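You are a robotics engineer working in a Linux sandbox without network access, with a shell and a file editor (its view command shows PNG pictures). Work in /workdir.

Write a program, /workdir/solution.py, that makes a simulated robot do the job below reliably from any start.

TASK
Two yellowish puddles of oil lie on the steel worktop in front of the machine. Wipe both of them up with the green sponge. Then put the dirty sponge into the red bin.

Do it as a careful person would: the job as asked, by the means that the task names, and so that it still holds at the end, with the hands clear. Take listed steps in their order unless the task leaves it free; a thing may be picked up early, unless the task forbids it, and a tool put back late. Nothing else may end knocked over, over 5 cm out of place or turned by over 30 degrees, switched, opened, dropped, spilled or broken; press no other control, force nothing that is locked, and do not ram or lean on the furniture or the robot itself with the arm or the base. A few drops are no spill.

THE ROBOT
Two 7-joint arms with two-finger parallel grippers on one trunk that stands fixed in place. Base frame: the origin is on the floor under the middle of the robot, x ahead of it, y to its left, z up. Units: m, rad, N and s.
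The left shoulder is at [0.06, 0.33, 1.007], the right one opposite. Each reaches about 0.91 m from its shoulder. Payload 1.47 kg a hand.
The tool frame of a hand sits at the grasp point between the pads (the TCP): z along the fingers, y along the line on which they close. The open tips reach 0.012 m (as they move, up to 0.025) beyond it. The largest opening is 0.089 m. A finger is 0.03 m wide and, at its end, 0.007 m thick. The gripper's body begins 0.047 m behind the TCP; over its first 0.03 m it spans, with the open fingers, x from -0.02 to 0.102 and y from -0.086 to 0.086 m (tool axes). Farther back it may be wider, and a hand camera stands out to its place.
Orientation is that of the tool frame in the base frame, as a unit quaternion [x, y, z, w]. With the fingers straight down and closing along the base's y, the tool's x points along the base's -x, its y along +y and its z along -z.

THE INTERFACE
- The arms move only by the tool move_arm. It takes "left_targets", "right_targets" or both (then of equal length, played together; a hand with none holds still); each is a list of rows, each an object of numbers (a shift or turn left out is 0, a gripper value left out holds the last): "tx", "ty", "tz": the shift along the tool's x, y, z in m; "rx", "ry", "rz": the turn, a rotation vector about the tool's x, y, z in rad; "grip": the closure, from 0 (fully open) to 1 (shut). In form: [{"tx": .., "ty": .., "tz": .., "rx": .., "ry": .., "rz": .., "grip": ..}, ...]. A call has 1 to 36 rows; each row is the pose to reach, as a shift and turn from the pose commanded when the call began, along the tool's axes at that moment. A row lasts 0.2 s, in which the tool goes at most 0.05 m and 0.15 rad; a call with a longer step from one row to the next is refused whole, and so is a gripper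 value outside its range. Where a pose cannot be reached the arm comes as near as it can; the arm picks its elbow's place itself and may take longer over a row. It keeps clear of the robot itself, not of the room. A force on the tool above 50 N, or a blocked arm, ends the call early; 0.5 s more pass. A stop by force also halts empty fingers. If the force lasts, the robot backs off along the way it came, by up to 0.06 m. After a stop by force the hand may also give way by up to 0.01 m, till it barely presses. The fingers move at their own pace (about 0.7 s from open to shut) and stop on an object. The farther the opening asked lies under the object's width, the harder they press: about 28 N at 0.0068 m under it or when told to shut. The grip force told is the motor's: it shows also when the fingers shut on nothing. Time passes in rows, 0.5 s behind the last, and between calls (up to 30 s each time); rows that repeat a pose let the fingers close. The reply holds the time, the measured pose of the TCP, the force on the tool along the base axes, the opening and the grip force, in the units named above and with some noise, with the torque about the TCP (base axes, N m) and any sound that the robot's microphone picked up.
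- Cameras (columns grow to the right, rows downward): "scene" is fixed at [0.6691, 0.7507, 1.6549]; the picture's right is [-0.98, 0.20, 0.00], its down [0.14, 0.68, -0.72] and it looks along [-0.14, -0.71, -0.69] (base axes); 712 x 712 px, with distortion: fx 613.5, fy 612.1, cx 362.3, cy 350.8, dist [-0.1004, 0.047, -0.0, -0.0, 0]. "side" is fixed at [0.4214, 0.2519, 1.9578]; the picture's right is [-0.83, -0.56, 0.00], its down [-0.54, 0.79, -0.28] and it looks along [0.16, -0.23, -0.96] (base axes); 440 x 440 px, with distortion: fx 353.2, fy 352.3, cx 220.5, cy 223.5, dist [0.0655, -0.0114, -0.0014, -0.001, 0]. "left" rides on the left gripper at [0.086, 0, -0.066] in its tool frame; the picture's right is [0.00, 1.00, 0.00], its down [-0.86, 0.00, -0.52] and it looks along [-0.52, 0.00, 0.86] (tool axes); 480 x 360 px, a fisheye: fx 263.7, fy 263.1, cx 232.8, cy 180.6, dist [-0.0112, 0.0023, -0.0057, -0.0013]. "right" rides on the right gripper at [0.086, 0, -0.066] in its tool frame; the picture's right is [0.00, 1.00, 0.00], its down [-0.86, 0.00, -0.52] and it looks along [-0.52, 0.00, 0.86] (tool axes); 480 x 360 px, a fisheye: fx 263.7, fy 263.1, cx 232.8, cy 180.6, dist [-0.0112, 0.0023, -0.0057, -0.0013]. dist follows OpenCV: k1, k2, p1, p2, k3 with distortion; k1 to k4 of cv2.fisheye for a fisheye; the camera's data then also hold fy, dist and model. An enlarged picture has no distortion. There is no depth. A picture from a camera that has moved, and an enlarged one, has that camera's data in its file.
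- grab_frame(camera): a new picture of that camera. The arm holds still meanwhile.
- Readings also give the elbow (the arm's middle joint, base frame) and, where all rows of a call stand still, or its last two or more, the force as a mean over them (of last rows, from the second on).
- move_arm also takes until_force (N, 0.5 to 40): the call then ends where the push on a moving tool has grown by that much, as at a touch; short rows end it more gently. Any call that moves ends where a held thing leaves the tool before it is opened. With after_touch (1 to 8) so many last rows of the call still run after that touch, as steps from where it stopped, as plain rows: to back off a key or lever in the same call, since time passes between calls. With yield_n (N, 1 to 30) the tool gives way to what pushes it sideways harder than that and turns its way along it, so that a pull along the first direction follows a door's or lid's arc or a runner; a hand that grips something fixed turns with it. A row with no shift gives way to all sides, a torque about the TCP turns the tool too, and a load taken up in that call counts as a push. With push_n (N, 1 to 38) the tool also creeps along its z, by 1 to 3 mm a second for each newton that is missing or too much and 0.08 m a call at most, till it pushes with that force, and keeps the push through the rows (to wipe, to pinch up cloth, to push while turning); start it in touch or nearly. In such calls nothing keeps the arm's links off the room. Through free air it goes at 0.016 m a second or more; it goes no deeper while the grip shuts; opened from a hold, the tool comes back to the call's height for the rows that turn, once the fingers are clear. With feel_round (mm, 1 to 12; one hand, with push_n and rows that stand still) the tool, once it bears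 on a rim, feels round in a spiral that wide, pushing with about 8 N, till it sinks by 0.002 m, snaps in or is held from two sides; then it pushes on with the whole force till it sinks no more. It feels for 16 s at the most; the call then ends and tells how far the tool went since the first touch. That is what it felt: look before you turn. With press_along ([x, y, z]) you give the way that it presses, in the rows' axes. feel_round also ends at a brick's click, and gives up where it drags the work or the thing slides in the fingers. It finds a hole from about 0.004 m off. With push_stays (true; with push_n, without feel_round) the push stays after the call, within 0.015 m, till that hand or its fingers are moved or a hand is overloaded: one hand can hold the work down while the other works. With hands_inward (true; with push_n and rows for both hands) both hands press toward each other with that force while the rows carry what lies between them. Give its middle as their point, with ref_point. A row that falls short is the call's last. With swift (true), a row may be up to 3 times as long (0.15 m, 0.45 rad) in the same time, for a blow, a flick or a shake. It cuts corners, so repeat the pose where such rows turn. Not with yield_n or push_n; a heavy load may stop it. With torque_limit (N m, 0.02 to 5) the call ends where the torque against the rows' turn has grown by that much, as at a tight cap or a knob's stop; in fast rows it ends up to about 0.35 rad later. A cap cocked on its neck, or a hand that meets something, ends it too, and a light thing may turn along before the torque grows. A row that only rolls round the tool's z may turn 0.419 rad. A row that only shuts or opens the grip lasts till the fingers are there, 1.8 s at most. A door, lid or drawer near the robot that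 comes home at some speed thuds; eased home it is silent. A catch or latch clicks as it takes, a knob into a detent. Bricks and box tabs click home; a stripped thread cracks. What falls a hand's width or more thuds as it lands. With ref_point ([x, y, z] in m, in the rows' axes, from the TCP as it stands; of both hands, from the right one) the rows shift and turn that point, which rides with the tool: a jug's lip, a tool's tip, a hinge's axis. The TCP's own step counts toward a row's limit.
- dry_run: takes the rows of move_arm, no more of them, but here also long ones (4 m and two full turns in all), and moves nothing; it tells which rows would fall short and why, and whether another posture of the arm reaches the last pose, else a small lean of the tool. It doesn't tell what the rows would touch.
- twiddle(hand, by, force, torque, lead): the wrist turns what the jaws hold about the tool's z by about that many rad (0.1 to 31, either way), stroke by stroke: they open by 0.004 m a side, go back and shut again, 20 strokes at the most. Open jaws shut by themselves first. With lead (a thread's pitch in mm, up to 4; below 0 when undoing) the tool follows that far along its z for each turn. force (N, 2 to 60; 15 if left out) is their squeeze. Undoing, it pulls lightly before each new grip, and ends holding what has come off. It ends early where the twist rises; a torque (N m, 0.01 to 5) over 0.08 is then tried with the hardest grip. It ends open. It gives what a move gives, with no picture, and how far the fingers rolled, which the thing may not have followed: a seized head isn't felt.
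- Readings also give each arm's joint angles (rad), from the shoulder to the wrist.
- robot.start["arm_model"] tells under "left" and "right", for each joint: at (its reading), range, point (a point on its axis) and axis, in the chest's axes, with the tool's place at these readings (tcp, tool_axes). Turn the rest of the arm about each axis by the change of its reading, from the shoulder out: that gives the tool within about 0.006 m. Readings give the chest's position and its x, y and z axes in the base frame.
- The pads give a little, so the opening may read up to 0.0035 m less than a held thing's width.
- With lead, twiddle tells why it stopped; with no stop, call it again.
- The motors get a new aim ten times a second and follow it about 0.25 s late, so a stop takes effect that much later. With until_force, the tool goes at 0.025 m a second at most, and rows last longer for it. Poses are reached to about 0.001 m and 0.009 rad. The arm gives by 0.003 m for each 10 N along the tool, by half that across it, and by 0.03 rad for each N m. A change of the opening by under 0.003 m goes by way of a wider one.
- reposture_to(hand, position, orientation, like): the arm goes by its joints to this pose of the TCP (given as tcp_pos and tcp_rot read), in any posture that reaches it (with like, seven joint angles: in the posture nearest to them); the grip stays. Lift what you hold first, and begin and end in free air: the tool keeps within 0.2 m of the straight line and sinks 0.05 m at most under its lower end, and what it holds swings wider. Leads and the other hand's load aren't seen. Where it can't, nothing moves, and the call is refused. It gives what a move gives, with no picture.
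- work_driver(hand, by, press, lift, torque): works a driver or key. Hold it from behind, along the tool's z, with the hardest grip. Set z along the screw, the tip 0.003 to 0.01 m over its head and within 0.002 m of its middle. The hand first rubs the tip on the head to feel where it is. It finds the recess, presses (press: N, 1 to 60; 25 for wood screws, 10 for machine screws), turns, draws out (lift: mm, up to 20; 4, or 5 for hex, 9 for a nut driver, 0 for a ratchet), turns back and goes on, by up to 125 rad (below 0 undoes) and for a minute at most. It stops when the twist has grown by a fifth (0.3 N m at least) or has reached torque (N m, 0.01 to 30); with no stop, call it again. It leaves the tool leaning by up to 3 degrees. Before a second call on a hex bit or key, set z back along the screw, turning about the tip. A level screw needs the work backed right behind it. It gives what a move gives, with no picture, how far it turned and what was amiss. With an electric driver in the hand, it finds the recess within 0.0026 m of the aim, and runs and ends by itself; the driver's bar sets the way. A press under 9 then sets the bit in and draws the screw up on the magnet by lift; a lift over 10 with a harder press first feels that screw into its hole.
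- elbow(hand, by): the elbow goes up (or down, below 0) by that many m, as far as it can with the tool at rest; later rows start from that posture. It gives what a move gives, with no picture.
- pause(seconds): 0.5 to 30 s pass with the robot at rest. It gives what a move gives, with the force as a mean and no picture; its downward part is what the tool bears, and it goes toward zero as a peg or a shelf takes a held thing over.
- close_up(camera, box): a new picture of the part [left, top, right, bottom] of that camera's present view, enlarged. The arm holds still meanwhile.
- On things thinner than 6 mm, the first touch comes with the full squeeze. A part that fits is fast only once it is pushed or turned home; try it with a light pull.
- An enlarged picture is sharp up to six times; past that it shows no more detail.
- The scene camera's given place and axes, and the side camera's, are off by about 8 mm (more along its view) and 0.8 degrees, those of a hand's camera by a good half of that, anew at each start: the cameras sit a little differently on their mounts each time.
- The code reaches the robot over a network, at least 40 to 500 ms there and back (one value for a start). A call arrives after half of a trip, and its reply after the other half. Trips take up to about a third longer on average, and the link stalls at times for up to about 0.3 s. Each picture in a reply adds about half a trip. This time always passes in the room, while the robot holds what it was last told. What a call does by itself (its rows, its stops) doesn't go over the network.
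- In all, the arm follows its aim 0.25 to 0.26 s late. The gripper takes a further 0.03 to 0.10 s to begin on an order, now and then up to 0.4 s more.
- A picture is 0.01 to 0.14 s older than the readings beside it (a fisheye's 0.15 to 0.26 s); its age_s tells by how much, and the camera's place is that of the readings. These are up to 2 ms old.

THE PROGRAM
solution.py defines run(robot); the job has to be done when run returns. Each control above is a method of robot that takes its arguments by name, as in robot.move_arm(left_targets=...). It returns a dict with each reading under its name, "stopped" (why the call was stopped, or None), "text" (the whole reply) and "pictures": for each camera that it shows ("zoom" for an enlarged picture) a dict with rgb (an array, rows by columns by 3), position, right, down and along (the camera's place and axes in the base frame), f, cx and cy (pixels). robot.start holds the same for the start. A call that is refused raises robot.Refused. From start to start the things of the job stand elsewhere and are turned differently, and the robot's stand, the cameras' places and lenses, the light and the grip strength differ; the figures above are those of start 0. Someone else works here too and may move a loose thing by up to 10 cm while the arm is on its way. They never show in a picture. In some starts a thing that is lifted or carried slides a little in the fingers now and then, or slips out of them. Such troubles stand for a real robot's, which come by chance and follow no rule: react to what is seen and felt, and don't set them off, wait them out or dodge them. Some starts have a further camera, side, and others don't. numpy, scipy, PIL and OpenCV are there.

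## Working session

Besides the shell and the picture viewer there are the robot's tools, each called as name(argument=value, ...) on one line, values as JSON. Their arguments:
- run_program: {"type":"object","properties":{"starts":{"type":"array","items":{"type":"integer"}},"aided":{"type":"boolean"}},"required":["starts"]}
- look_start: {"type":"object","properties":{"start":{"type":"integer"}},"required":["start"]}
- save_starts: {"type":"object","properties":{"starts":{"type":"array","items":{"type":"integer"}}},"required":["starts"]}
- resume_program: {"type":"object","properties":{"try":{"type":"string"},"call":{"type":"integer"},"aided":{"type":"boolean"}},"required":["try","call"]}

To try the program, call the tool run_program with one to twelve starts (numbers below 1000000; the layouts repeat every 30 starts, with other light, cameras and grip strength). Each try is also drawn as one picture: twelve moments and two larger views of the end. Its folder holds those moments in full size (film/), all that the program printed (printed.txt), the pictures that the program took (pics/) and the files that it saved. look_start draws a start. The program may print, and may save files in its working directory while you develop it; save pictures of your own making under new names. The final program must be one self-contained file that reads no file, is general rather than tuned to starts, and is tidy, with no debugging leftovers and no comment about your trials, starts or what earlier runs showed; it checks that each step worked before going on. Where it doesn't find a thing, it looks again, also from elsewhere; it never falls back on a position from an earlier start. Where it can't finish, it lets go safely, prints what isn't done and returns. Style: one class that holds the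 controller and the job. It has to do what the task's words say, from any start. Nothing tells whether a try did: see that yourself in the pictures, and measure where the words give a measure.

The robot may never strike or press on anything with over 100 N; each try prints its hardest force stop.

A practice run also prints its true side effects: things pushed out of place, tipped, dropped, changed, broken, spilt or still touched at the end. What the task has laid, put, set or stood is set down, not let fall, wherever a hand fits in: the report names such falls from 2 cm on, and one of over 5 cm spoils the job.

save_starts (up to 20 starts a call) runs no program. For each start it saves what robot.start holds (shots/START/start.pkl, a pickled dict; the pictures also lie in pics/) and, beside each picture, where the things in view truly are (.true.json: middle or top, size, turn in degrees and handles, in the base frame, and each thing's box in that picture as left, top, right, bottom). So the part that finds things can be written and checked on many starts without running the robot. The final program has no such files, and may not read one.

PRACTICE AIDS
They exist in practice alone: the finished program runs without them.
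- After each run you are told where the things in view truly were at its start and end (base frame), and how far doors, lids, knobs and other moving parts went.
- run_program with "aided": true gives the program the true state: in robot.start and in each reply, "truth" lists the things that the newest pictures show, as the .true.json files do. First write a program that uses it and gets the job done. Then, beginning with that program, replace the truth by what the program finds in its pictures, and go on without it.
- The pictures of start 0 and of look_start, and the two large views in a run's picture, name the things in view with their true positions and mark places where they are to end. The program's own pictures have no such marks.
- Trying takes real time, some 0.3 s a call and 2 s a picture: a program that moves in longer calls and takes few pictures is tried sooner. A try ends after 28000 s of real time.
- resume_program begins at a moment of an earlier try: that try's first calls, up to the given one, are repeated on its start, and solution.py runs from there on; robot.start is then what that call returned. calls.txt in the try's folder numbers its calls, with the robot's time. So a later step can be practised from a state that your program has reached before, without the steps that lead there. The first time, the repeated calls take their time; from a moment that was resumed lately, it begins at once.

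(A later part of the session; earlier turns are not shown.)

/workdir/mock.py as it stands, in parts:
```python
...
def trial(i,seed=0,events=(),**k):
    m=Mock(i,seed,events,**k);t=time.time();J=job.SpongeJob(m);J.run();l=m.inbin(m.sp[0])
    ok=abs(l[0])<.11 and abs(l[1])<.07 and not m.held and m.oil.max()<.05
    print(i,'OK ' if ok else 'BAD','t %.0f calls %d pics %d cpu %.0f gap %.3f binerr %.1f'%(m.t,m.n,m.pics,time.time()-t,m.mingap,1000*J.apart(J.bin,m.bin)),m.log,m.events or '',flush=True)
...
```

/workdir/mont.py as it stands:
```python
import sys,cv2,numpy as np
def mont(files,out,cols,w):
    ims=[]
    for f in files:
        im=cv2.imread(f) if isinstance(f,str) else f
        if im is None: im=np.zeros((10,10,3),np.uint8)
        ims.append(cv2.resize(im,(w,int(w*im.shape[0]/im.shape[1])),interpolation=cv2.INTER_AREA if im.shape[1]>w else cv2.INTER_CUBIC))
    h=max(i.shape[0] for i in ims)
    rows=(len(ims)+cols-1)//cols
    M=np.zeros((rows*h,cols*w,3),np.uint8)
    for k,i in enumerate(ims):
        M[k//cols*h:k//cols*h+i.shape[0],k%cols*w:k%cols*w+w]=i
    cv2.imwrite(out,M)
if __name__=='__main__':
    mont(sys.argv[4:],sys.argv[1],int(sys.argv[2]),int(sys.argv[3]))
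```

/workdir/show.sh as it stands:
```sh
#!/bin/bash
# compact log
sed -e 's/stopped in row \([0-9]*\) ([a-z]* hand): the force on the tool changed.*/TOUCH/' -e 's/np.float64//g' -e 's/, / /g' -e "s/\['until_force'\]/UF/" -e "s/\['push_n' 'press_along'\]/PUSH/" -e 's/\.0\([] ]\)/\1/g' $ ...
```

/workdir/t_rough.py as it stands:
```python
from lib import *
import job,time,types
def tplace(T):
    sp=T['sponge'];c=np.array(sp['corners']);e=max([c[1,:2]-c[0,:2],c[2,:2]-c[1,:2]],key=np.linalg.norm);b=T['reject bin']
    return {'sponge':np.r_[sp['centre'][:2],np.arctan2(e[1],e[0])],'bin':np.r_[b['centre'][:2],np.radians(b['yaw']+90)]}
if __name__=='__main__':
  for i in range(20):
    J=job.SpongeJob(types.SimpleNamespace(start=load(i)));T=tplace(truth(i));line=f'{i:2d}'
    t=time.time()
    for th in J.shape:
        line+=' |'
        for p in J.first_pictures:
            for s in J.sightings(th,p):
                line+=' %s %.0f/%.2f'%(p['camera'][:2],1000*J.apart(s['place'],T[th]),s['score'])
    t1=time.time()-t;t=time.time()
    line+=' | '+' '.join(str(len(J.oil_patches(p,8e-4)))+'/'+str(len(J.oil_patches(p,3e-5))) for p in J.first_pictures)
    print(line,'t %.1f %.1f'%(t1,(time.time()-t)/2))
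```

```bash
cd /workdir; export OMP_NUM_THREADS=1 OPENBLAS_NUM_THREADS=1; (timeout 560 python3 -c "
from mock import *
for i in range(0,20,2): trial(i,side=False)
" > /tmp/m0.txt 2>&1 &) ; timeout 560 python3 -c "
from mock import *
for i in range(1,20,2): trial(i,side=False)
" > /tmp/m1.txt 2>&1; sleep 15; cat /tmp/m0.txt /tmp/m1.txt | grep -v "^Done" | cut -c1-260
```

```text
0 OK  t 162 calls 53 pics 24 cpu 5 gap 0.006 binerr 0.1 ['grip left y -1.2 mm, 0 deg', 'grip right y 0.4 mm, 0 deg'] 
2 OK  t 162 calls 53 pics 24 cpu 5 gap 0.009 binerr 0.5 ['grip left y 0.3 mm, 0 deg', 'grip right y -0.2 mm, 1 deg', 'release drop 0.025 in bin'] 
4 OK  t 164 calls 53 pics 24 cpu 5 gap 0.006 binerr 0.1 ['grip left y -0.9 mm, 0 deg', 'grip right y -0.1 mm, 0 deg'] 
Not done: find the second puddle
6 OK  t 145 calls 50 pics 25 cpu 5 gap 0.006 binerr 0.1 ['grip left y -0.2 mm, 0 deg', 'grip right y 0.0 mm, 0 deg'] 
8 OK  t 162 calls 53 pics 24 cpu 5 gap 0.006 binerr 0.4 ['grip left y -0.3 mm, 1 deg', 'grip right y -0.3 mm, 1 deg'] 
10 OK  t 163 calls 53 pics 24 cpu 5 gap 0.006 binerr 0.1 ['grip left y 1.0 mm, 0 deg', 'grip right y 0.0 mm, 0 deg'] 
12 OK  t 164 calls 53 pics 24 cpu 5 gap 0.007 binerr 0.0 ['grip left y -0.2 mm, 1 deg', 'grip right y 0.0 mm, 0 deg'] 
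14 OK  t 161 calls 53 pics 24 cpu 5 gap 0.006 binerr 0.1 ['grip left y 0.8 mm, 0 deg', 'grip right y 0.2 mm, 0 deg'] 
16 OK  t 165 calls 54 pics 25 cpu 5 gap 0.006 binerr 0.1 ['grip left y 0.9 mm, 0 deg', 'grip right y -0.1 mm, 0 deg'] 
18 OK  t 161 calls 53 pics 24 cpu 5 gap 0.006 binerr 0.1 ['grip left y -0.6 mm, 0 deg', 'grip right y 0.4 mm, 0 deg'] 
1 OK  t 165 calls 53 pics 24 cpu 5 gap 0.008 binerr 0.3 ['grip left y -1.7 mm, 0 deg', 'grip right y -0.2 mm, 0 deg', 'release drop 0.015 in bin'] 
3 OK  t 188 calls 65 pics 28 cpu 5 gap 0.007 binerr 0.1 ['grip left y -2.7 mm, 0 deg', 'grip left y 1.5 mm, 0 deg', 'grip right y 0.1 mm, 0 deg'] 
5 OK  t 162 calls 53 pics 24 cpu 5 gap 0.006 binerr 0.2 ['grip left y 0.6 mm, 0 deg', 'grip right y -0.1 mm, 0 deg'] 
7 OK  t 165 calls 53 pics 24 cpu 5 gap 0.006 binerr 0.1 ['grip left y 0.4 mm, 0 deg', 'grip right y -0.1 mm, 0 deg'] 
9 OK  t 163 calls 53 pics 24 cpu 5 gap 0.007 binerr 0.1 ['grip left y 0.5 mm, 0 deg', 'grip right y 0.1 mm, 0 deg'] 
11 OK  t 166 calls 53 pics 24 cpu 5 gap 0.006 binerr 0.1 ['grip left y 0.8 mm, 0 deg', 'grip right y -0.7 mm, 0 deg'] 
13 OK  t 163 calls 53 pics 24 cpu 5 gap 0.006 binerr 0.1 ['grip left y -0.2 mm, 0 deg', 'grip right y 0.9 mm, 0 deg'] 
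15 OK  t 159 calls 53 pics 24 cpu 5 gap 0.006 binerr 0.1 ['grip left y 0.6 mm, 0 deg', 'grip right y 0.1 mm, 0 deg'] 
17 OK  t 159 calls 53 pics 24 cpu 5 gap 0.006 binerr 0.1 ['grip left y -0.2 mm, 0 deg', 'grip right y -0.3 mm, 0 deg'] 
19 OK  t 159 calls 53 pics 24 cpu 5 gap 0.006 binerr 0.1 ['grip left y -0.6 mm, 0 deg', 'grip right y -0.1 mm, 0 deg'] 
```

```bash
cd /workdir; export OMP_NUM_THREADS=1 OPENBLAS_NUM_THREADS=1; cat > t_events.py <<'EOF'
from mock import *
part=int(sys.argv[1]);seed=int(sys.argv[2])
r=np.random.default_rng(seed)
for i in range(20):
    evs=[[('sponge','left',r.uniform(.06,.4))],[('sponge','right',r.uniform(.06,.4))],[('bin',1,r.uniform(.1,.35))],[('bin',0,r.uniform(.35,.5))],[('slip','left',r.uniform(.02,.4))],[('slip','left',r.uniform(.4,3))],[('slip','right',r.uniform(.02,.5))]]
    for k,e in enumerate(evs):
        if (i+k)%2==part:
            print(e[0][:2],'%.2f'%e[0][2],end=' ');trial(i,seed,e,side=bool((i+k)%4<2))
EOF
(timeout 570 python3 t_events.py 0 1 > /tmp/m0.txt 2>&1 &) ; timeout 570 python3 t_events.py 1 1 > /tmp/m1.txt 2>&1; sleep 8; cat /tmp/m0.txt /tmp/m1.txt | sed 's/Done: the oil.*//' | tr '\n' '~' | sed 's/ ~\([0-9]\)/ \1/g' | tr '~' '\n' > /tmp/m.txt; grep -c " OK " /tmp/m.txt; grep -E "BAD|HIT|guard|Not done|Stopped|Error|overreach|J7|missed" /tmp/m.txt | sed "s/'grip [a-z]* y [^']*', *//g" | cut -c1-300
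```

```text
136
('bin', 1) 0.13 2 OK  t 224 calls 74 pics 50 cpu 9 gap 0.002 binerr 0.2 ['moved bin', "guard ['sponge-bin']", 'grip right y -0.1 mm, 0 deg'] 
('sponge', 'right') 0.07 5 OK  t 175 calls 59 pics 28 cpu 7 gap 0.006 binerr 0.3 ['moved sponge', "guard ['sponge']", 'grip right y 0.4 mm, 1 deg'] 
('sponge', 'left') 0.26 Not done: find the second puddle
('bin', 1) 0.31 Not done: find the second puddle
('slip', 'left') 0.21 Not done: find the second puddle
('slip', 'right') 0.09 Not done: find the second puddle
('slip', 'right') 0.34 Stopped: the sponge could not be picked up
Not done: put the sponge into the bin
10 BAD t 169 calls 58 pics 36 cpu 7 gap 0.027 binerr 0.1 ['slip drop 0.142 '] 
('slip', 'right') 0.41 Stopped: the sponge could not be picked up
Not done: put the sponge into the bin
14 BAD t 169 calls 58 pics 36 cpu 10 gap 0.026 binerr 0.1 ['slip drop 0.141 '] 
('sponge', 'left') 0.10 18 OK  t 179 calls 61 pics 27 cpu 5 gap 0.006 binerr 0.1 ['moved sponge', 'missed', 'grip right y -0.5 mm, 0 deg'] 
('bin', 1) 0.11 1 OK  t 219 calls 74 pics 39 cpu 9 gap 0.006 binerr 0.1 ['moved bin', "guard ['sponge-bin']", 'grip right y 0.5 mm, 0 deg'] 
('bin', 1) 0.35 3 OK  t 245 calls 84 pics 54 cpu 10 gap 0.007 binerr 0.9 ['moved bin', 'overreach right', 'grip right y 0.3 mm, 1 deg'] 
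('sponge', 'right') 0.15 Not done: find the second puddle
('bin', 0) 0.43 Not done: find the second puddle
('slip', 'left') 2.36 Not done: find the second puddle
('sponge', 'right') 0.08 12 OK  t 222 calls 78 pics 44 cpu 9 gap 0.007 binerr 0.0 ['moved sponge', "guard ['sponge']", 'missed', 'grip right y -0.4 mm, 0 deg'] 
('bin', 1) 0.10 13 OK  t 222 calls 74 pics 39 cpu 9 gap -0.001 binerr 0.1 ['moved bin', "guard ['bin']", 'grip right y -0.2 mm, 1 deg'] 
('slip', 'right') 0.26 Stopped: the sponge could not be picked up
Not done: put the sponge into the bin
19 BAD t 165 calls 58 pics 36 cpu 7 gap 0.013 binerr 0.0 ['slip drop 0.143 '] 
```

```bash
cd /workdir; cat job.py dev.py > solution.py
```

```text
(no output)
```

run_program(starts=[13,14,15,16,17,18,33,61,92,125,158,1003])

```text
start 13: the program ran to its end; ended at 165 s after 88 calls; force stops 0; side effects: none; picture: runs/011_start13/film.png
truly, at the start (base frame, m): sponge middle [0.578, 0.36, 0.836]; reject bin middle [0.71, -0.178, 0.882], turned 61.0 degrees
truly, at the end (base frame, m): sponge middle [0.713, -0.161, 0.84]; reject bin middle [0.71, -0.178, 0.882], turned 61.0 degrees
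truly, parts that move: gauge plunger slides from 0 (shut) to 45 (open) mm: -0 at the start, -0 to -0 on the way, -0 at the end; outfeed guard slides from 0 (shut) to 380 (open) mm: 0 at the start, 0 to 0 on the way, 0 at the end; reset button slides from 0 (shut) to 4 (open) mm: -0 at the start, -0 to -0 on the way, -0 at the end; cycle button slides from 0 (shut) to 4 (open) mm: -0 at the start, -0 to -0 on the way, -0 at the end; emergency stop button slides from 0 (shut) to 8 (open) mm: 0 at the start, 0 to 0 on the way, 0 at the end; fill button slides from 0 (shut) to 4 (open) mm: -0 at the start, -0 to -0 on the way, -0 at the end; dose dial turns from 0 (shut) to 90 (open) degrees: 0 at the start, 0 to 0 on the way, 0 at the end; head up button slides from 0 (shut) to 4 (open) mm: -0 at the start, -0 to -0 on the way, -0 at the end
Done: the oil is wiped up and the sponge is in the bin.

start 14: the program ran to its end; ended at 197 s after 88 calls; force stops 0; side effects: none; picture: runs/011_start14/film.png
truly, at the start (base frame, m): sponge middle [0.71, 0.344, 0.836]; reject bin middle [0.653, -0.366, 0.882], turned 135.0 degrees
truly, at the end (base frame, m): sponge middle [0.663, -0.374, 0.84]; reject bin middle [0.653, -0.366, 0.882], turned 135.0 degrees; red cap middle [0.561, 0.629, 0.83], turned -90.0 degrees
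truly, parts that move: gauge plunger slides from 0 (shut) to 45 (open) mm: -0 at the start, -0 to -0 on the way, -0 at the end; outfeed guard slides from 0 (shut) to 380 (open) mm: 0 at the start, 0 to 0 on the way, 0 at the end; reset button slides from 0 (shut) to 4 (open) mm: -0 at the start, -0 to -0 on the way, -0 at the end; emergency stop button slides from 0 (shut) to 8 (open) mm: 0 at the start, 0 to 0 on the way, 0 at the end; cycle button slides from 0 (shut) to 4 (open) mm: -0 at the start, -0 to -0 on the way, -0 at the end; fill button slides from 0 (shut) to 4 (open) mm: -0 at the start, -0 to -0 on the way, -0 at the end; dose dial turns from 0 (shut) to 90 (open) degrees: 0 at the start, 0 to 0 on the way, 0 at the end; head up button slides from 0 (shut) to 4 (open) mm: -0 at the start, -0 to -0 on the way, -0 at the end
Done: the oil is wiped up and the sponge is in the bin.

start 15: the program ran to its end; ended at 198 s after 88 calls; force stops 0; side effects: none; picture: runs/011_start15/film.png
truly, at the start (base frame, m): sponge middle [0.589, 0.321, 0.836]; reject bin middle [0.611, -0.27, 0.882], turned -15.0 degrees
truly, at the end (base frame, m): sponge middle [0.629, -0.267, 0.84]; reject bin middle [0.611, -0.27, 0.882], turned -15.0 degrees
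truly, parts that move: gauge plunger slides from 0 (shut) to 45 (open) mm: -0 at the start, -0 to -0 on the way, -0 at the end; reset button slides from 0 (shut) to 4 (open) mm: -0 at the start, -0 to -0 on the way, -0 at the end; cycle button slides from 0 (shut) to 4 (open) mm: -0 at the start, -0 to -0 on the way, -0 at the end; emergency stop button slides from 0 (shut) to 8 (open) mm: 0 at the start, 0 to 0 on the way, 0 at the end; fill button slides from 0 (shut) to 4 (open) mm: -0 at the start, -0 to -0 on the way, -0 at the end; dose dial turns from 0 (shut) to 90 (open) degrees: 0 at the start, 0 to 0 on the way, 0 at the end; head up button slides from 0 (shut) to 4 (open) mm: -0 at the start, -0 to -0 on the way, -0 at the end
Done: the oil is wiped up and the sponge is in the bin.

start 16: the program ran to its end; ended at 194 s after 88 calls; force stops 0; side effects: none; picture: runs/011_start16/film.png
truly, at the start (base frame, m): sponge middle [0.723, 0.427, 0.836]; reject bin middle [0.564, -0.451, 0.882], turned -174.0 degrees; red cap middle [0.561, 0.679, 0.83], turned -90.0 degrees; red cap middle [0.561, 0.725, 0.83], turned -90.0 degrees
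truly, at the end (base frame, m): sponge middle [0.581, -0.451, 0.84]; reject bin middle [0.564, -0.451, 0.882], turned -174.0 degrees
truly, parts that move: gauge plunger slides from 0 (shut) to 45 (open) mm: -0 at the start, -0 to -0 on the way, -0 at the end; check scale tare button slides from 0 (shut) to 2 (open) mm: -0 at the start, -0 to -0 on the way, -0 at the end; outfeed guard slides from 0 (shut) to 380 (open) mm: 0 at the start, 0 to 0 on the way, 0 at the end; reset button slides from 0 (shut) to 4 (open) mm: -0 at the start, -0 to -0 on the way, -0 at the end; cycle button slides from 0 (shut) to 4 (open) mm: -0 at the start, -0 to -0 on the way, -0 at the end; emergency stop button slides from 0 (shut) to 8 (open) mm: 0 at the start, 0 to 0 on the way, 0 at the end; fill button slides from 0 (shut) to 4 (open) mm: -0 at the start, -0 to -0 on the way, -0 at the end; dose dial turns from 0 (shut) to 90 (open) degrees: 0 at the start, 0 to 0 on the way, 0 at the end
Done: the oil is wiped up and the sponge is in the bin.

start 17: the program ran to its end; ended at 173 s after 88 calls; force stops 0; side effects: none; picture: runs/011_start17/film.png
truly, at the start (base frame, m): sponge middle [0.559, 0.314, 0.836]; reject bin middle [0.563, -0.268, 0.882], turned 18.0 degrees
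truly, at the end (base frame, m): sponge middle [0.578, -0.265, 0.84]; reject bin middle [0.563, -0.268, 0.882], turned 18.0 degrees
truly, parts that move: gauge plunger slides from 0 (shut) to 45 (open) mm: -0 at the start, -0 to -0 on the way, -0 at the end; reset button slides from 0 (shut) to 4 (open) mm: -0 at the start, -0 to -0 on the way, -0 at the end; cycle button slides from 0 (shut) to 4 (open) mm: -0 at the start, -0 to -0 on the way, -0 at the end; emergency stop button slides from 0 (shut) to 8 (open) mm: 0 at the start, 0 to 0 on the way, 0 at the end; fill button slides from 0 (shut) to 4 (open) mm: -0 at the start, -0 to -0 on the way, -0 at the end; dose dial turns from 0 (shut) to 90 (open) degrees: 0 at the start, 0 to 0 on the way, 0 at the end
Done: the oil is wiped up and the sponge is in the bin.

start 18: the program ran to its end; ended at 182 s after 88 calls; force stops 0; side effects: none; picture: runs/011_start18/film.png
truly, at the start (base frame, m): sponge middle [0.642, 0.344, 0.836]; reject bin middle [0.784, -0.179, 0.882], turned -163.0 degrees; red cap middle [0.561, 0.679, 0.83], turned -90.0 degrees; red cap middle [0.561, 0.725, 0.83], turned -90.0 degrees; red cap middle [0.561, 0.771, 0.83], turned -90.0 degrees
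truly, at the end (base frame, m): sponge middle [0.794, -0.171, 0.84]; reject bin middle [0.784, -0.179, 0.882], turned -163.0 degrees
truly, parts that move: gauge plunger slides from 0 (shut) to 45 (open) mm: -0 at the start, -0 to -0 on the way, -0 at the end; outfeed guard slides from 0 (shut) to 380 (open) mm: 0 at the start, 0 to 0 on the way, 0 at the end; reset button slides from 0 (shut) to 4 (open) mm: -0 at the start, -0 to -0 on the way, -0 at the end; cycle button slides from 0 (shut) to 4 (open) mm: -0 at the start, -0 to -0 on the way, -0 at the end; emergency stop button slides from 0 (shut) to 8 (open) mm: 0 at the start, 0 to 0 on the way, 0 at the end; fill button slides from 0 (shut) to 4 (open) mm: -0 at the start, -0 to -0 on the way, -0 at the end; dose dial turns from 0 (shut) to 90 (open) degrees: 0 at the start, 0 to 0 on the way, 0 at the end; head up button slides from 0 (shut) to 4 (open) mm: -0 at the start, -0 to -0 on the way, -0 at the end
Done: the oil is wiped up and the sponge is in the bin.

start 33: the program ran to its end; ended at 182 s after 104 calls; force stops 0; side effects: none; picture: runs/011_start33/film.png
truly, at the start (base frame, m): sponge middle [0.792, 0.484, 0.836]; reject bin middle [0.853, -0.221, 0.882], turned -98.0 degrees
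truly, at the end (base frame, m): sponge middle [0.858, -0.218, 0.84]; reject bin middle [0.853, -0.221, 0.882], turned -98.0 degrees
truly, parts that move: gauge plunger slides from 0 (shut) to 45 (open) mm: -0 at the start, -0 to -0 on the way, -0 at the end; outfeed guard slides from 0 (shut) to 380 (open) mm: 0 at the start, 0 to 0 on the way, 0 at the end; reset button slides from 0 (shut) to 4 (open) mm: -0 at the start, -0 to -0 on the way, -0 at the end; cycle button slides from 0 (shut) to 4 (open) mm: -0 at the start, -0 to -0 on the way, -0 at the end; emergency stop button slides from 0 (shut) to 8 (open) mm: 0 at the start, 0 to 0 on the way, 0 at the end; fill button slides from 0 (shut) to 4 (open) mm: -0 at the start, -0 to -0 on the way, -0 at the end; dose dial turns from 0 (shut) to 90 (open) degrees: 0 at the start, 0 to 0 on the way, 0 at the end; head up button slides from 0 (shut) to 4 (open) mm: -0 at the start, -0 to -0 on the way, -0 at the end
Done: the oil is wiped up and the sponge is in the bin.

start 61: the program ran to its end; ended at 166 s after 88 calls; force stops 0; side effects: none; picture: runs/011_start61/film.png
truly, at the start (base frame, m): sponge middle [0.806, 0.347, 0.836]; reject bin middle [0.831, -0.226, 0.882], turned 180.0 degrees
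truly, at the end (base frame, m): sponge middle [0.829, -0.242, 0.84]; reject bin middle [0.831, -0.226, 0.882], turned 180.0 degrees
truly, parts that move: gauge plunger slides from 0 (shut) to 45 (open) mm: -0 at the start, -0 to -0 on the way, -0 at the end; outfeed guard slides from 0 (shut) to 380 (open) mm: 0 at the start, 0 to 0 on the way, 0 at the end; reset button slides from 0 (shut) to 4 (open) mm: -0 at the start, -0 to -0 on the way, -0 at the end; emergency stop button slides from 0 (shut) to 8 (open) mm: 0 at the start, 0 to 0 on the way, 0 at the end; cycle button slides from 0 (shut) to 4 (open) mm: -0 at the start, -0 to -0 on the way, -0 at the end; fill button slides from 0 (shut) to 4 (open) mm: -0 at the start, -0 to -0 on the way, -0 at the end; dose dial turns from 0 (shut) to 90 (open) degrees: 0 at the start, 0 to 0 on the way, 0 at the end; head up button slides from 0 (shut) to 4 (open) mm: -0 at the start, -0 to -0 on the way, -0 at the end
Done: the oil is wiped up and the sponge is in the bin.

start 92: the program ran to its end; ended at 168 s after 88 calls; force stops 0; side effects: sponge was let fall 2 cm into its place; picture: runs/011_start92/film.png
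truly, at the start (base frame, m): sponge middle [0.661, 0.331, 0.836]; reject bin middle [0.857, -0.267, 0.882], turned -24.0 degrees
truly, at the end (base frame, m): sponge middle [0.851, -0.278, 0.84]; reject bin middle [0.857, -0.267, 0.882], turned -24.0 degrees
truly, parts that move: gauge plunger slides from 0 (shut) to 45 (open) mm: -0 at the start, -0 to -0 on the way, -0 at the end; outfeed guard slides from 0 (shut) to 380 (open) mm: 0 at the start, 0 to 0 on the way, 0 at the end; reset button slides from 0 (shut) to 4 (open) mm: -0 at the start, -0 to -0 on the way, -0 at the end; cycle button slides from 0 (shut) to 4 (open) mm: -0 at the start, -0 to -0 on the way, -0 at the end; emergency stop button slides from 0 (shut) to 8 (open) mm: 0 at the start, 0 to 0 on the way, 0 at the end; fill button slides from 0 (shut) to 4 (open) mm: -0 at the start, -0 to -0 on the way, -0 at the end; dose dial turns from 0 (shut) to 90 (open) degrees: 0 at the start, 0 to 0 on the way, 0 at the end
Done: the oil is wiped up and the sponge is in the bin.

start 125: the program ran to its end; ended at 167 s after 88 calls; force stops 0; side effects: none; picture: runs/011_start125/film.png
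truly, at the start (base frame, m): sponge middle [0.781, 0.266, 0.836]; reject bin middle [0.855, -0.314, 0.882], turned 71.0 degrees
truly, at the end (base frame, m): sponge middle [0.854, -0.309, 0.84]; reject bin middle [0.855, -0.314, 0.882], turned 71.0 degrees; red cap middle [0.611, 0.579, 0.83], turned -90.0 degrees
truly, parts that move: gauge plunger slides from 0 (shut) to 45 (open) mm: -0 at the start, -0 to -0 on the way, -0 at the end; outfeed guard slides from 0 (shut) to 380 (open) mm: 0 at the start, 0 to 0 on the way, 0 at the end; reset button slides from 0 (shut) to 4 (open) mm: -0 at the start, -0 to -0 on the way, -0 at the end; emergency stop button slides from 0 (shut) to 8 (open) mm: 0 at the start, 0 to 0 on the way, 0 at the end; cycle button slides from 0 (shut) to 4 (open) mm: -0 at the start, -0 to -0 on the way, -0 at the end; fill button slides from 0 (shut) to 4 (open) mm: -0 at the start, -0 to -0 on the way, -0 at the end; dose dial turns from 0 (shut) to 90 (open) degrees: 0 at the start, 0 to 0 on the way, 0 at the end
Done: the oil is wiped up and the sponge is in the bin.

start 158: the program ran to its end; ended at 160 s after 88 calls; force stops 0; side effects: none; picture: runs/011_start158/film.png
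truly, at the start (base frame, m): sponge middle [0.663, 0.304, 0.836]; reject bin middle [0.824, -0.177, 0.882], turned 100.0 degrees
truly, at the end (base frame, m): sponge middle [0.814, -0.173, 0.84]; reject bin middle [0.824, -0.177, 0.883], turned 100.0 degrees
truly, parts that move: gauge plunger slides from 0 (shut) to 45 (open) mm: -0 at the start, -0 to -0 on the way, -0 at the end; outfeed guard slides from 0 (shut) to 380 (open) mm: 0 at the start, 0 to 0 on the way, 0 at the end; reset button slides from 0 (shut) to 4 (open) mm: -0 at the start, -0 to -0 on the way, -0 at the end; cycle button slides from 0 (shut) to 4 (open) mm: -0 at the start, -0 to -0 on the way, -0 at the end; emergency stop button slides from 0 (shut) to 8 (open) mm: 0 at the start, 0 to 0 on the way, 0 at the end; fill button slides from 0 (shut) to 4 (open) mm: -0 at the start, -0 to -0 on the way, -0 at the end; dose dial turns from 0 (shut) to 90 (open) degrees: 0 at the start, 0 to 0 on the way, 0 at the end
Done: the oil is wiped up and the sponge is in the bin.

start 1003: the program ran to its end; ended at 177 s after 88 calls; force stops 0; side effects: none; picture: runs/011_start1003/film.png
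truly, at the start (base frame, m): sponge middle [0.578, 0.36, 0.836]; reject bin middle [0.71, -0.178, 0.882], turned 61.0 degrees
truly, at the end (base frame, m): sponge middle [0.718, -0.167, 0.84]; reject bin middle [0.71, -0.178, 0.882], turned 61.0 degrees
truly, parts that move: gauge plunger slides from 0 (shut) to 45 (open) mm: -0 at the start, -0 to -0 on the way, -0 at the end; outfeed guard slides from 0 (shut) to 380 (open) mm: 0 at the start, 0 to 0 on the way, 0 at the end; reset button slides from 0 (shut) to 4 (open) mm: -0 at the start, -0 to -0 on the way, -0 at the end; cycle button slides from 0 (shut) to 4 (open) mm: -0 at the start, -0 to -0 on the way, -0 at the end; emergency stop button slides from 0 (shut) to 8 (open) mm: 0 at the start, 0 to 0 on the way, 0 at the end; fill button slides from 0 (shut) to 4 (open) mm: -0 at the start, -0 to -0 on the way, -0 at the end; dose dial turns from 0 (shut) to 90 (open) degrees: 0 at the start, 0 to 0 on the way, 0 at the end
Done: the oil is wiped up and the sponge is in the bin.
```

```bash
cd /workdir; for d in runs/011_*; do echo "$d: $(grep -E 'overlap|ABOVE|IN BIN|PICK|moved True' $d/log.txt | awk '{ if($2=="overlap") printf "o%s ",$3; else if($2=="ABOVE") printf "A%s ",$5; else if ($2=="PICK") printf "P%s ",$4; else printf "%s ",$4}')  oil: $(grep 'oil right' $d/log.txt | tail -2 | cut -c18- | tr '\n' ' ')"; done; grep -h SURVEY runs/011_*/log.txt | cut -c1-130 | head -30; fs=""; for d in runs/011_*; do fs="$fs $(ls $d/pics/*zoom.png | tail -1)"; done; python3 mont.py m1.png 4 400 $fs
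```

```text
runs/011_start1003: o0.77 PTrue o0.77 A0.79 o0.76 PTrue o0.75 A0.50 True   oil: 19 [] 31 [] 
runs/011_start125: o0.79 PTrue o0.79 A0.77 o0.71 PTrue o0.71 A0.69 True   oil: 19 [] 31 [] 
runs/011_start13: o0.81 PTrue o0.81 A0.81 o0.74 PTrue o0.73 A0.21 True   oil: 19 [] 31 [] 
runs/011_start14: o0.73 PTrue o0.73 A0.77 o0.75 PTrue o0.74 A0.19 True   oil: 19 [] 31 [] 
runs/011_start15: o0.79 PTrue o0.78 A0.81 o0.73 PTrue o0.72 A0.21 True   oil: 19 [] 31 [] 
runs/011_start158: o0.76 PTrue o0.76 A0.78 o0.73 PTrue o0.74 A0.54 True   oil: 19 [] 31 [] 
runs/011_start16: o0.80 PTrue o0.78 A0.80 o0.74 PTrue o0.73 A0.30 True   oil: 19 [] 31 [] 
runs/011_start17: o0.82 PTrue o0.81 A0.85 o0.71 PTrue o0.71 A0.33 True   oil: 19 [] 31 [] 
runs/011_start18: o0.81 PTrue o0.81 A0.85 o0.75 PTrue o0.75 A0.29 True   oil: 19 [] 31 [] 
runs/011_start33: o0.67 PFalse A0.80 o0.77 PTrue o0.78 A0.76 o0.77 PTrue o0.77 A0.77 True   oil: 23 [] 35 [] 
runs/011_start61: o0.67 PTrue o0.68 A0.75 o0.77 PTrue o0.76 A0.68 True   oil: 19 [] 31 [] 
runs/011_start92: o0.78 PTrue o0.77 A0.79 o0.78 PTrue o0.77 A0.72 True   oil: 19 [] 31 [] 
  28.1 SURVEY bin [ 0.71  -0.179  2.637]  mount [ 1.2  1.1  2.  -2.8 -4.8 -0.9]
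  46.9 SURVEY sponge [ 0.577  0.361 -0.73 ]  mount [-1.8  2.3 -3.7 -4.5 -3.2 -0.6]
  27.6 SURVEY bin [ 0.855 -0.315  2.809]  mount [ 1.8  1.5 -0.9 -2.7 -0.8 -1.4]
  46.5 SURVEY sponge [0.781 0.266 3.258]  mount [ 1.3  3.4  0.2 -5.1  5.3 -6.9]
  26.7 SURVEY bin [ 0.71  -0.177 -0.521]  mount [ 3.4 -3.5 -4.  -0.7 -0.3  2.1]
  44.7 SURVEY sponge [0.579 0.36  2.412]  mount [-0.3  1.5 -6.7 -1.9 -0.8 -0.2]
  29.5 SURVEY bin [ 0.654 -0.365  0.789]  mount [ 0.6 -2.1 -2.2 -1.9 -0.6 -1.7]
  52.7 SURVEY sponge [0.71  0.344 1.163]  mount [  1.2  -0.9 -10.1   5.1   0.5  -0.3]
  30.2 SURVEY bin [ 0.611 -0.269  1.295]  mount [ 2.5 -1.8 -3.   0.8  2.3  1.7]
  52.7 SURVEY sponge [0.59  0.32  0.813]  mount [ 1.   0.2 -0.7 -0.3  2.3  0.7]
  27.1 SURVEY bin [ 0.823 -0.178  0.172]  mount [ 1.8  0.7  4.8 -1.7 -1.3  0.2]
  44.4 SURVEY sponge [ 0.662  0.305 -0.142]  mount [ 0.8  2.1 -4.7 -4.   1.7 -0.5]
  29.2 SURVEY bin [ 0.565 -0.451  1.672]  mount [ 0.9  1.5  1.4 -6.7  0.9 -1.2]
  52.8 SURVEY sponge [0.724 0.426 0.924]  mount [ 1.  -0.8  3.7  0.2 -0.1  2.7]
  26.6 SURVEY bin [ 0.564 -0.268  1.886]  mount [ 2.6 -0.7 -5.   2.3  3.8  0.9]
  46.3 SURVEY sponge [0.559 0.312 0.191]  mount [ 1.9  3.2 -0.2 -6.2  3.1  0.6]
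  28.9 SURVEY bin [ 0.784 -0.179  1.866]  mount [ 2.7  4.  -0.1 -6.  -0.6  0.7]
  49.1 SURVEY sponge [0.643 0.345 0.376]  mount [ 1.6  1.4  5.6 -3.6  2.9 -0. ]
  26.0 SURVEY bin [ 0.853 -0.221  2.993]  mount [ 2.  -1.5  7.5  0.1  3.1  2.9]
  44.5 SURVEY sponge [0.793 0.484 1.723]  mount [ 0.4 -0.4 -4.7  4.3  3.2 -1.4]
  27.3 SURVEY bin [ 0.832 -0.227  1.566]  mount [5.1 1.5 3.8 4.  5.2 1.9]
  46.0 SURVEY sponge [0.806 0.348 1.296]  mount [-0.3 -3.3 -6.3  8.2 -1.   0.1]
  27.6 SURVEY bin [ 0.857 -0.266  1.15 ]  mount [ 3.1  4.2  8.3 -8.   4.3 -0.5]
  46.7 SURVEY sponge [0.661 0.331 3.397]  mount [ 1.6 -0.6 -5.   1.9  3.8  1. ]
```

View /workdir/m1.png

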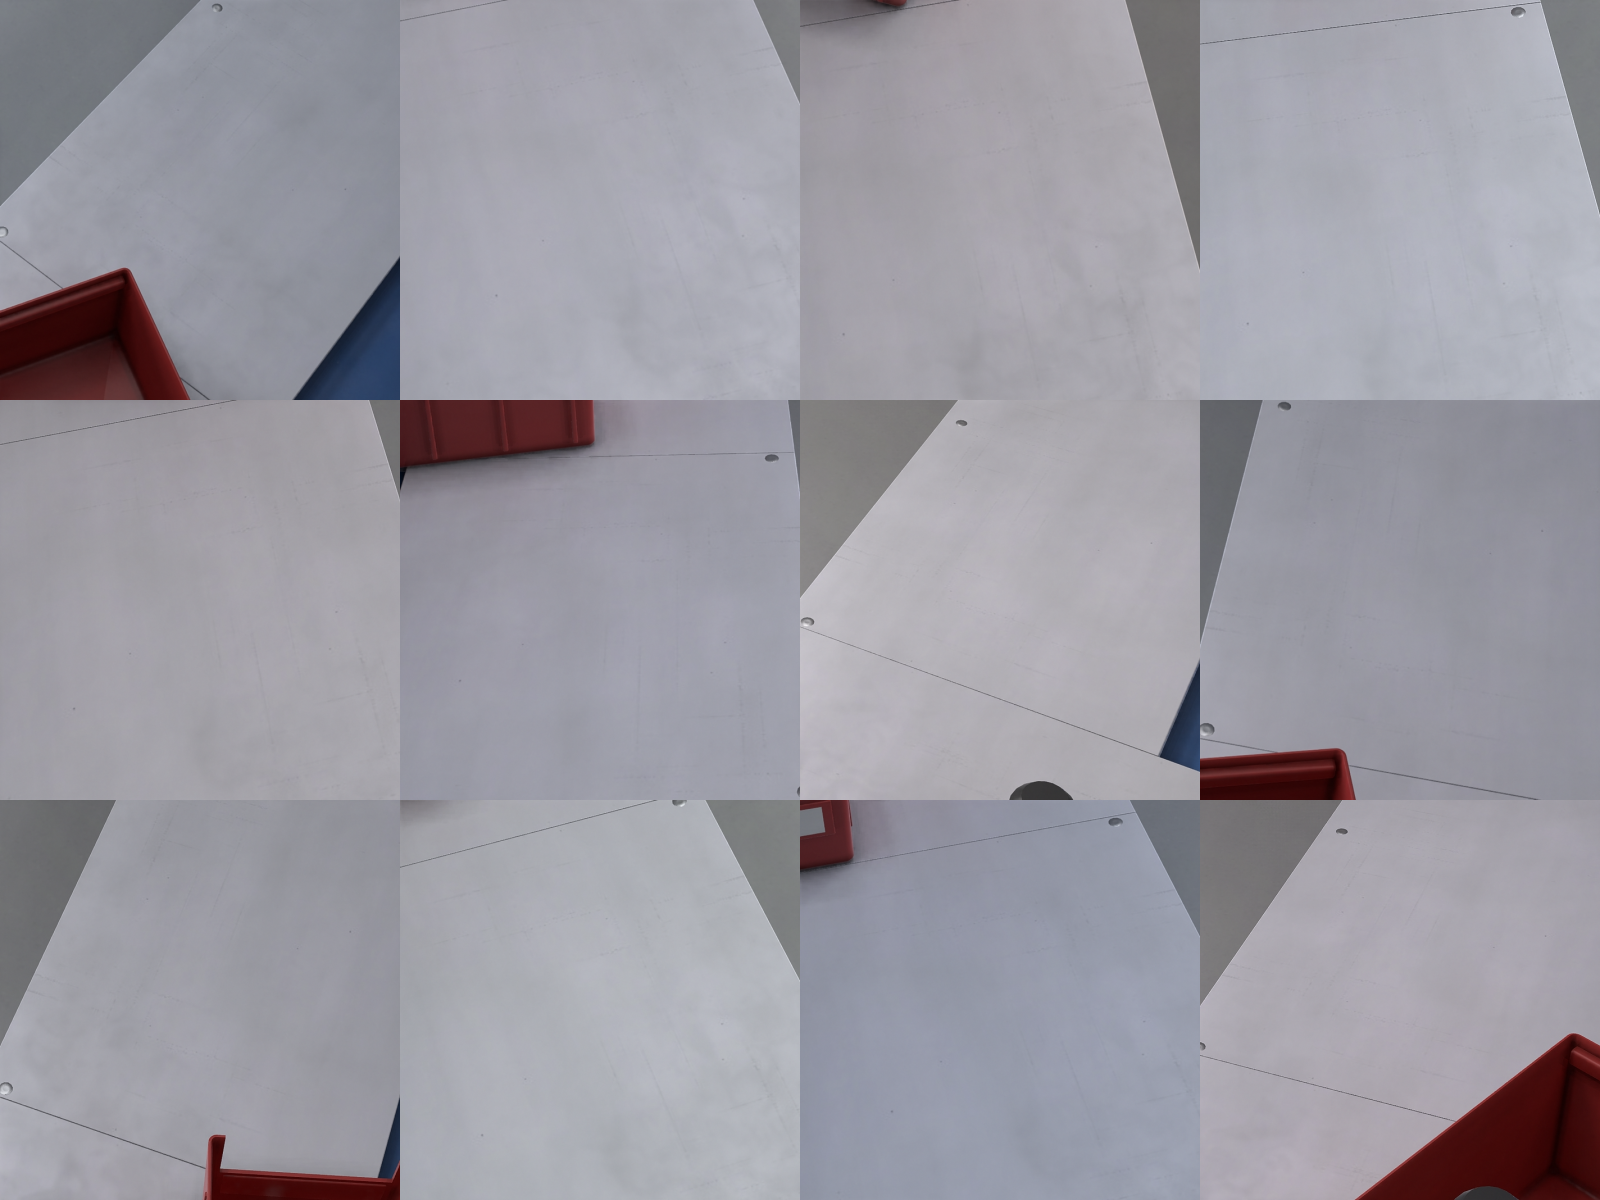

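View /workdir/runs/011_start92/film.png

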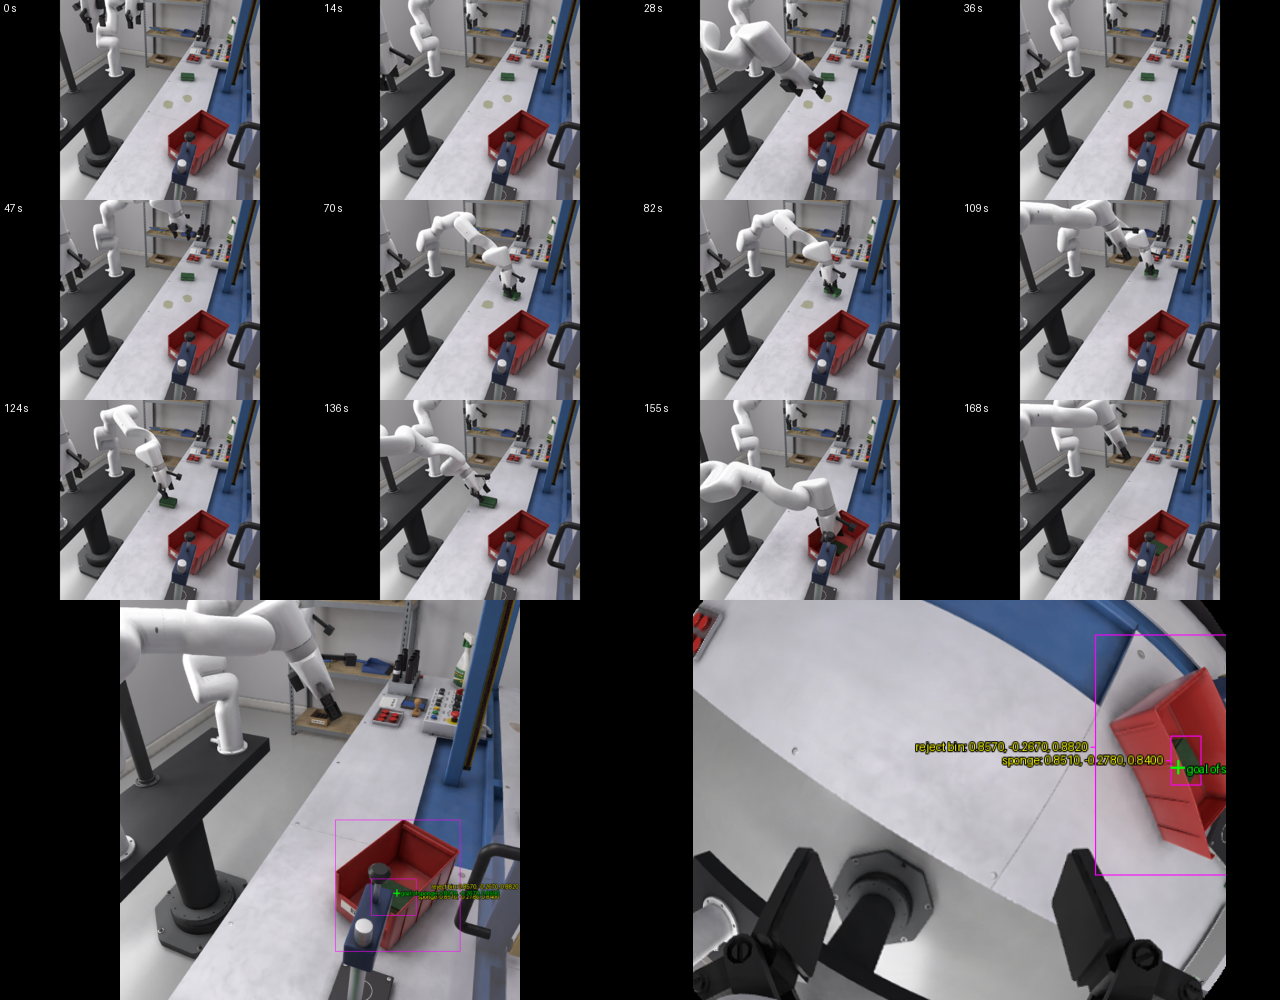

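```bash
cd /workdir; fs=""; for i in 13 14 17 33 92 158; do fs="$fs $(ls runs/011_start$i/pics/*_right.png | tail -3 | head -2 | tr '\n' ' ')"; done; python3 mont.py m1.png 4 400 $fs; ./show.sh 011_start92 | tail -22
```

```text
 134  move r [0.55 0 0.918 0.009 0.754 0.001] off [3 -2 1] 0.01 F [0.2 -1.3 0.1] w 0.0889 0.1  
 134 spot sponge 24 ([0.629 0.002 3.144] (0.89) '')
 135.6  move r [0.607 0.002 0.882 0 0.741 0] off [-2 -1 -4] 0.01 F [0.6 0.6 -0.9] w 0.0889 0  
 138.6  move r [0.611 0.002 0.839 0 0.743 0] off [3 -1 16] 0 F [0.2 0.5 0.5] w 0.0889 0.5 UF TOUCH
 139.9  move r [0.608 0.002 0.851 0.006 0.752 0.009] off [-1 -1 -0] 0.01 F [0.3 -1.2 0.1] w 0.0889 0  
 141.2  fingers right 0.045 0.0476 6.7 [0.8 0.5 2.5] 
 142.6  move r [0.608 0.003 0.884 0 0.741 -0.002] off [-1 1 -3] 0.01 F [0.1 0.4 0.2] w 0.0472 5.4  
 142.6 overlap 0.78 pic 25 
 142.6 PICK right True top 0.8201
 146.4  move r [0.818 -0.272 1.018 -0.222 0.366 -0.081] off [2 -1 2] 0 F [1 -0.6 -0.6] w 0.0472 5.5  
 146.4 overlap 0.77 pic 26 
 146.4 bin moved False 
 153.5  move r [0.846 -0.277 0.889 -0.222 0.368 -0.082] off [-1 2 0] 0 F [-0.4 0 -1.1] w 0.0472 5.3 UF 
 154.7  fingers right 0.089 0.0883 0.1 [-0.1 0 0.3] 
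 156.2  move r [0.84 -0.276 0.914 -0.222 0.367 -0.084] off [-1 0 -0] 0 F [-0.1 -0.8 -1.1] w 0.0883 0  
 156.2 ABOVE 0.015 ratio 0.72 pic 29
 158.8  move r [0.816 -0.272 1.016 -0.22 0.361 -0.084] off [-0 -0 1] 0 F [0 -0.1 0.3] w 0.0883 0  
 160.6  move r [0.774 -0.272 1.131 0.078 0.467 0.04] off [-1 1 -1] 0 F [-0.1 -0.5 -0.6] w 0.0883 0.1  
 160.6 IN BIN True
 164  move r [0.372 -0.395 1.149 -0.004 0.004 0.002] off [2 1 -1] 0 F [1.1 -0.1 0.3] w 0.0888 0.1  
 167.8  move r [0.602 0.007 1.133 0.556 0.394 0.245] off [-3 -0 1] 0.01 F [-0.2 -0.8 -1.2] w 0.0885 0  
 167.8 oil right 31 []
```

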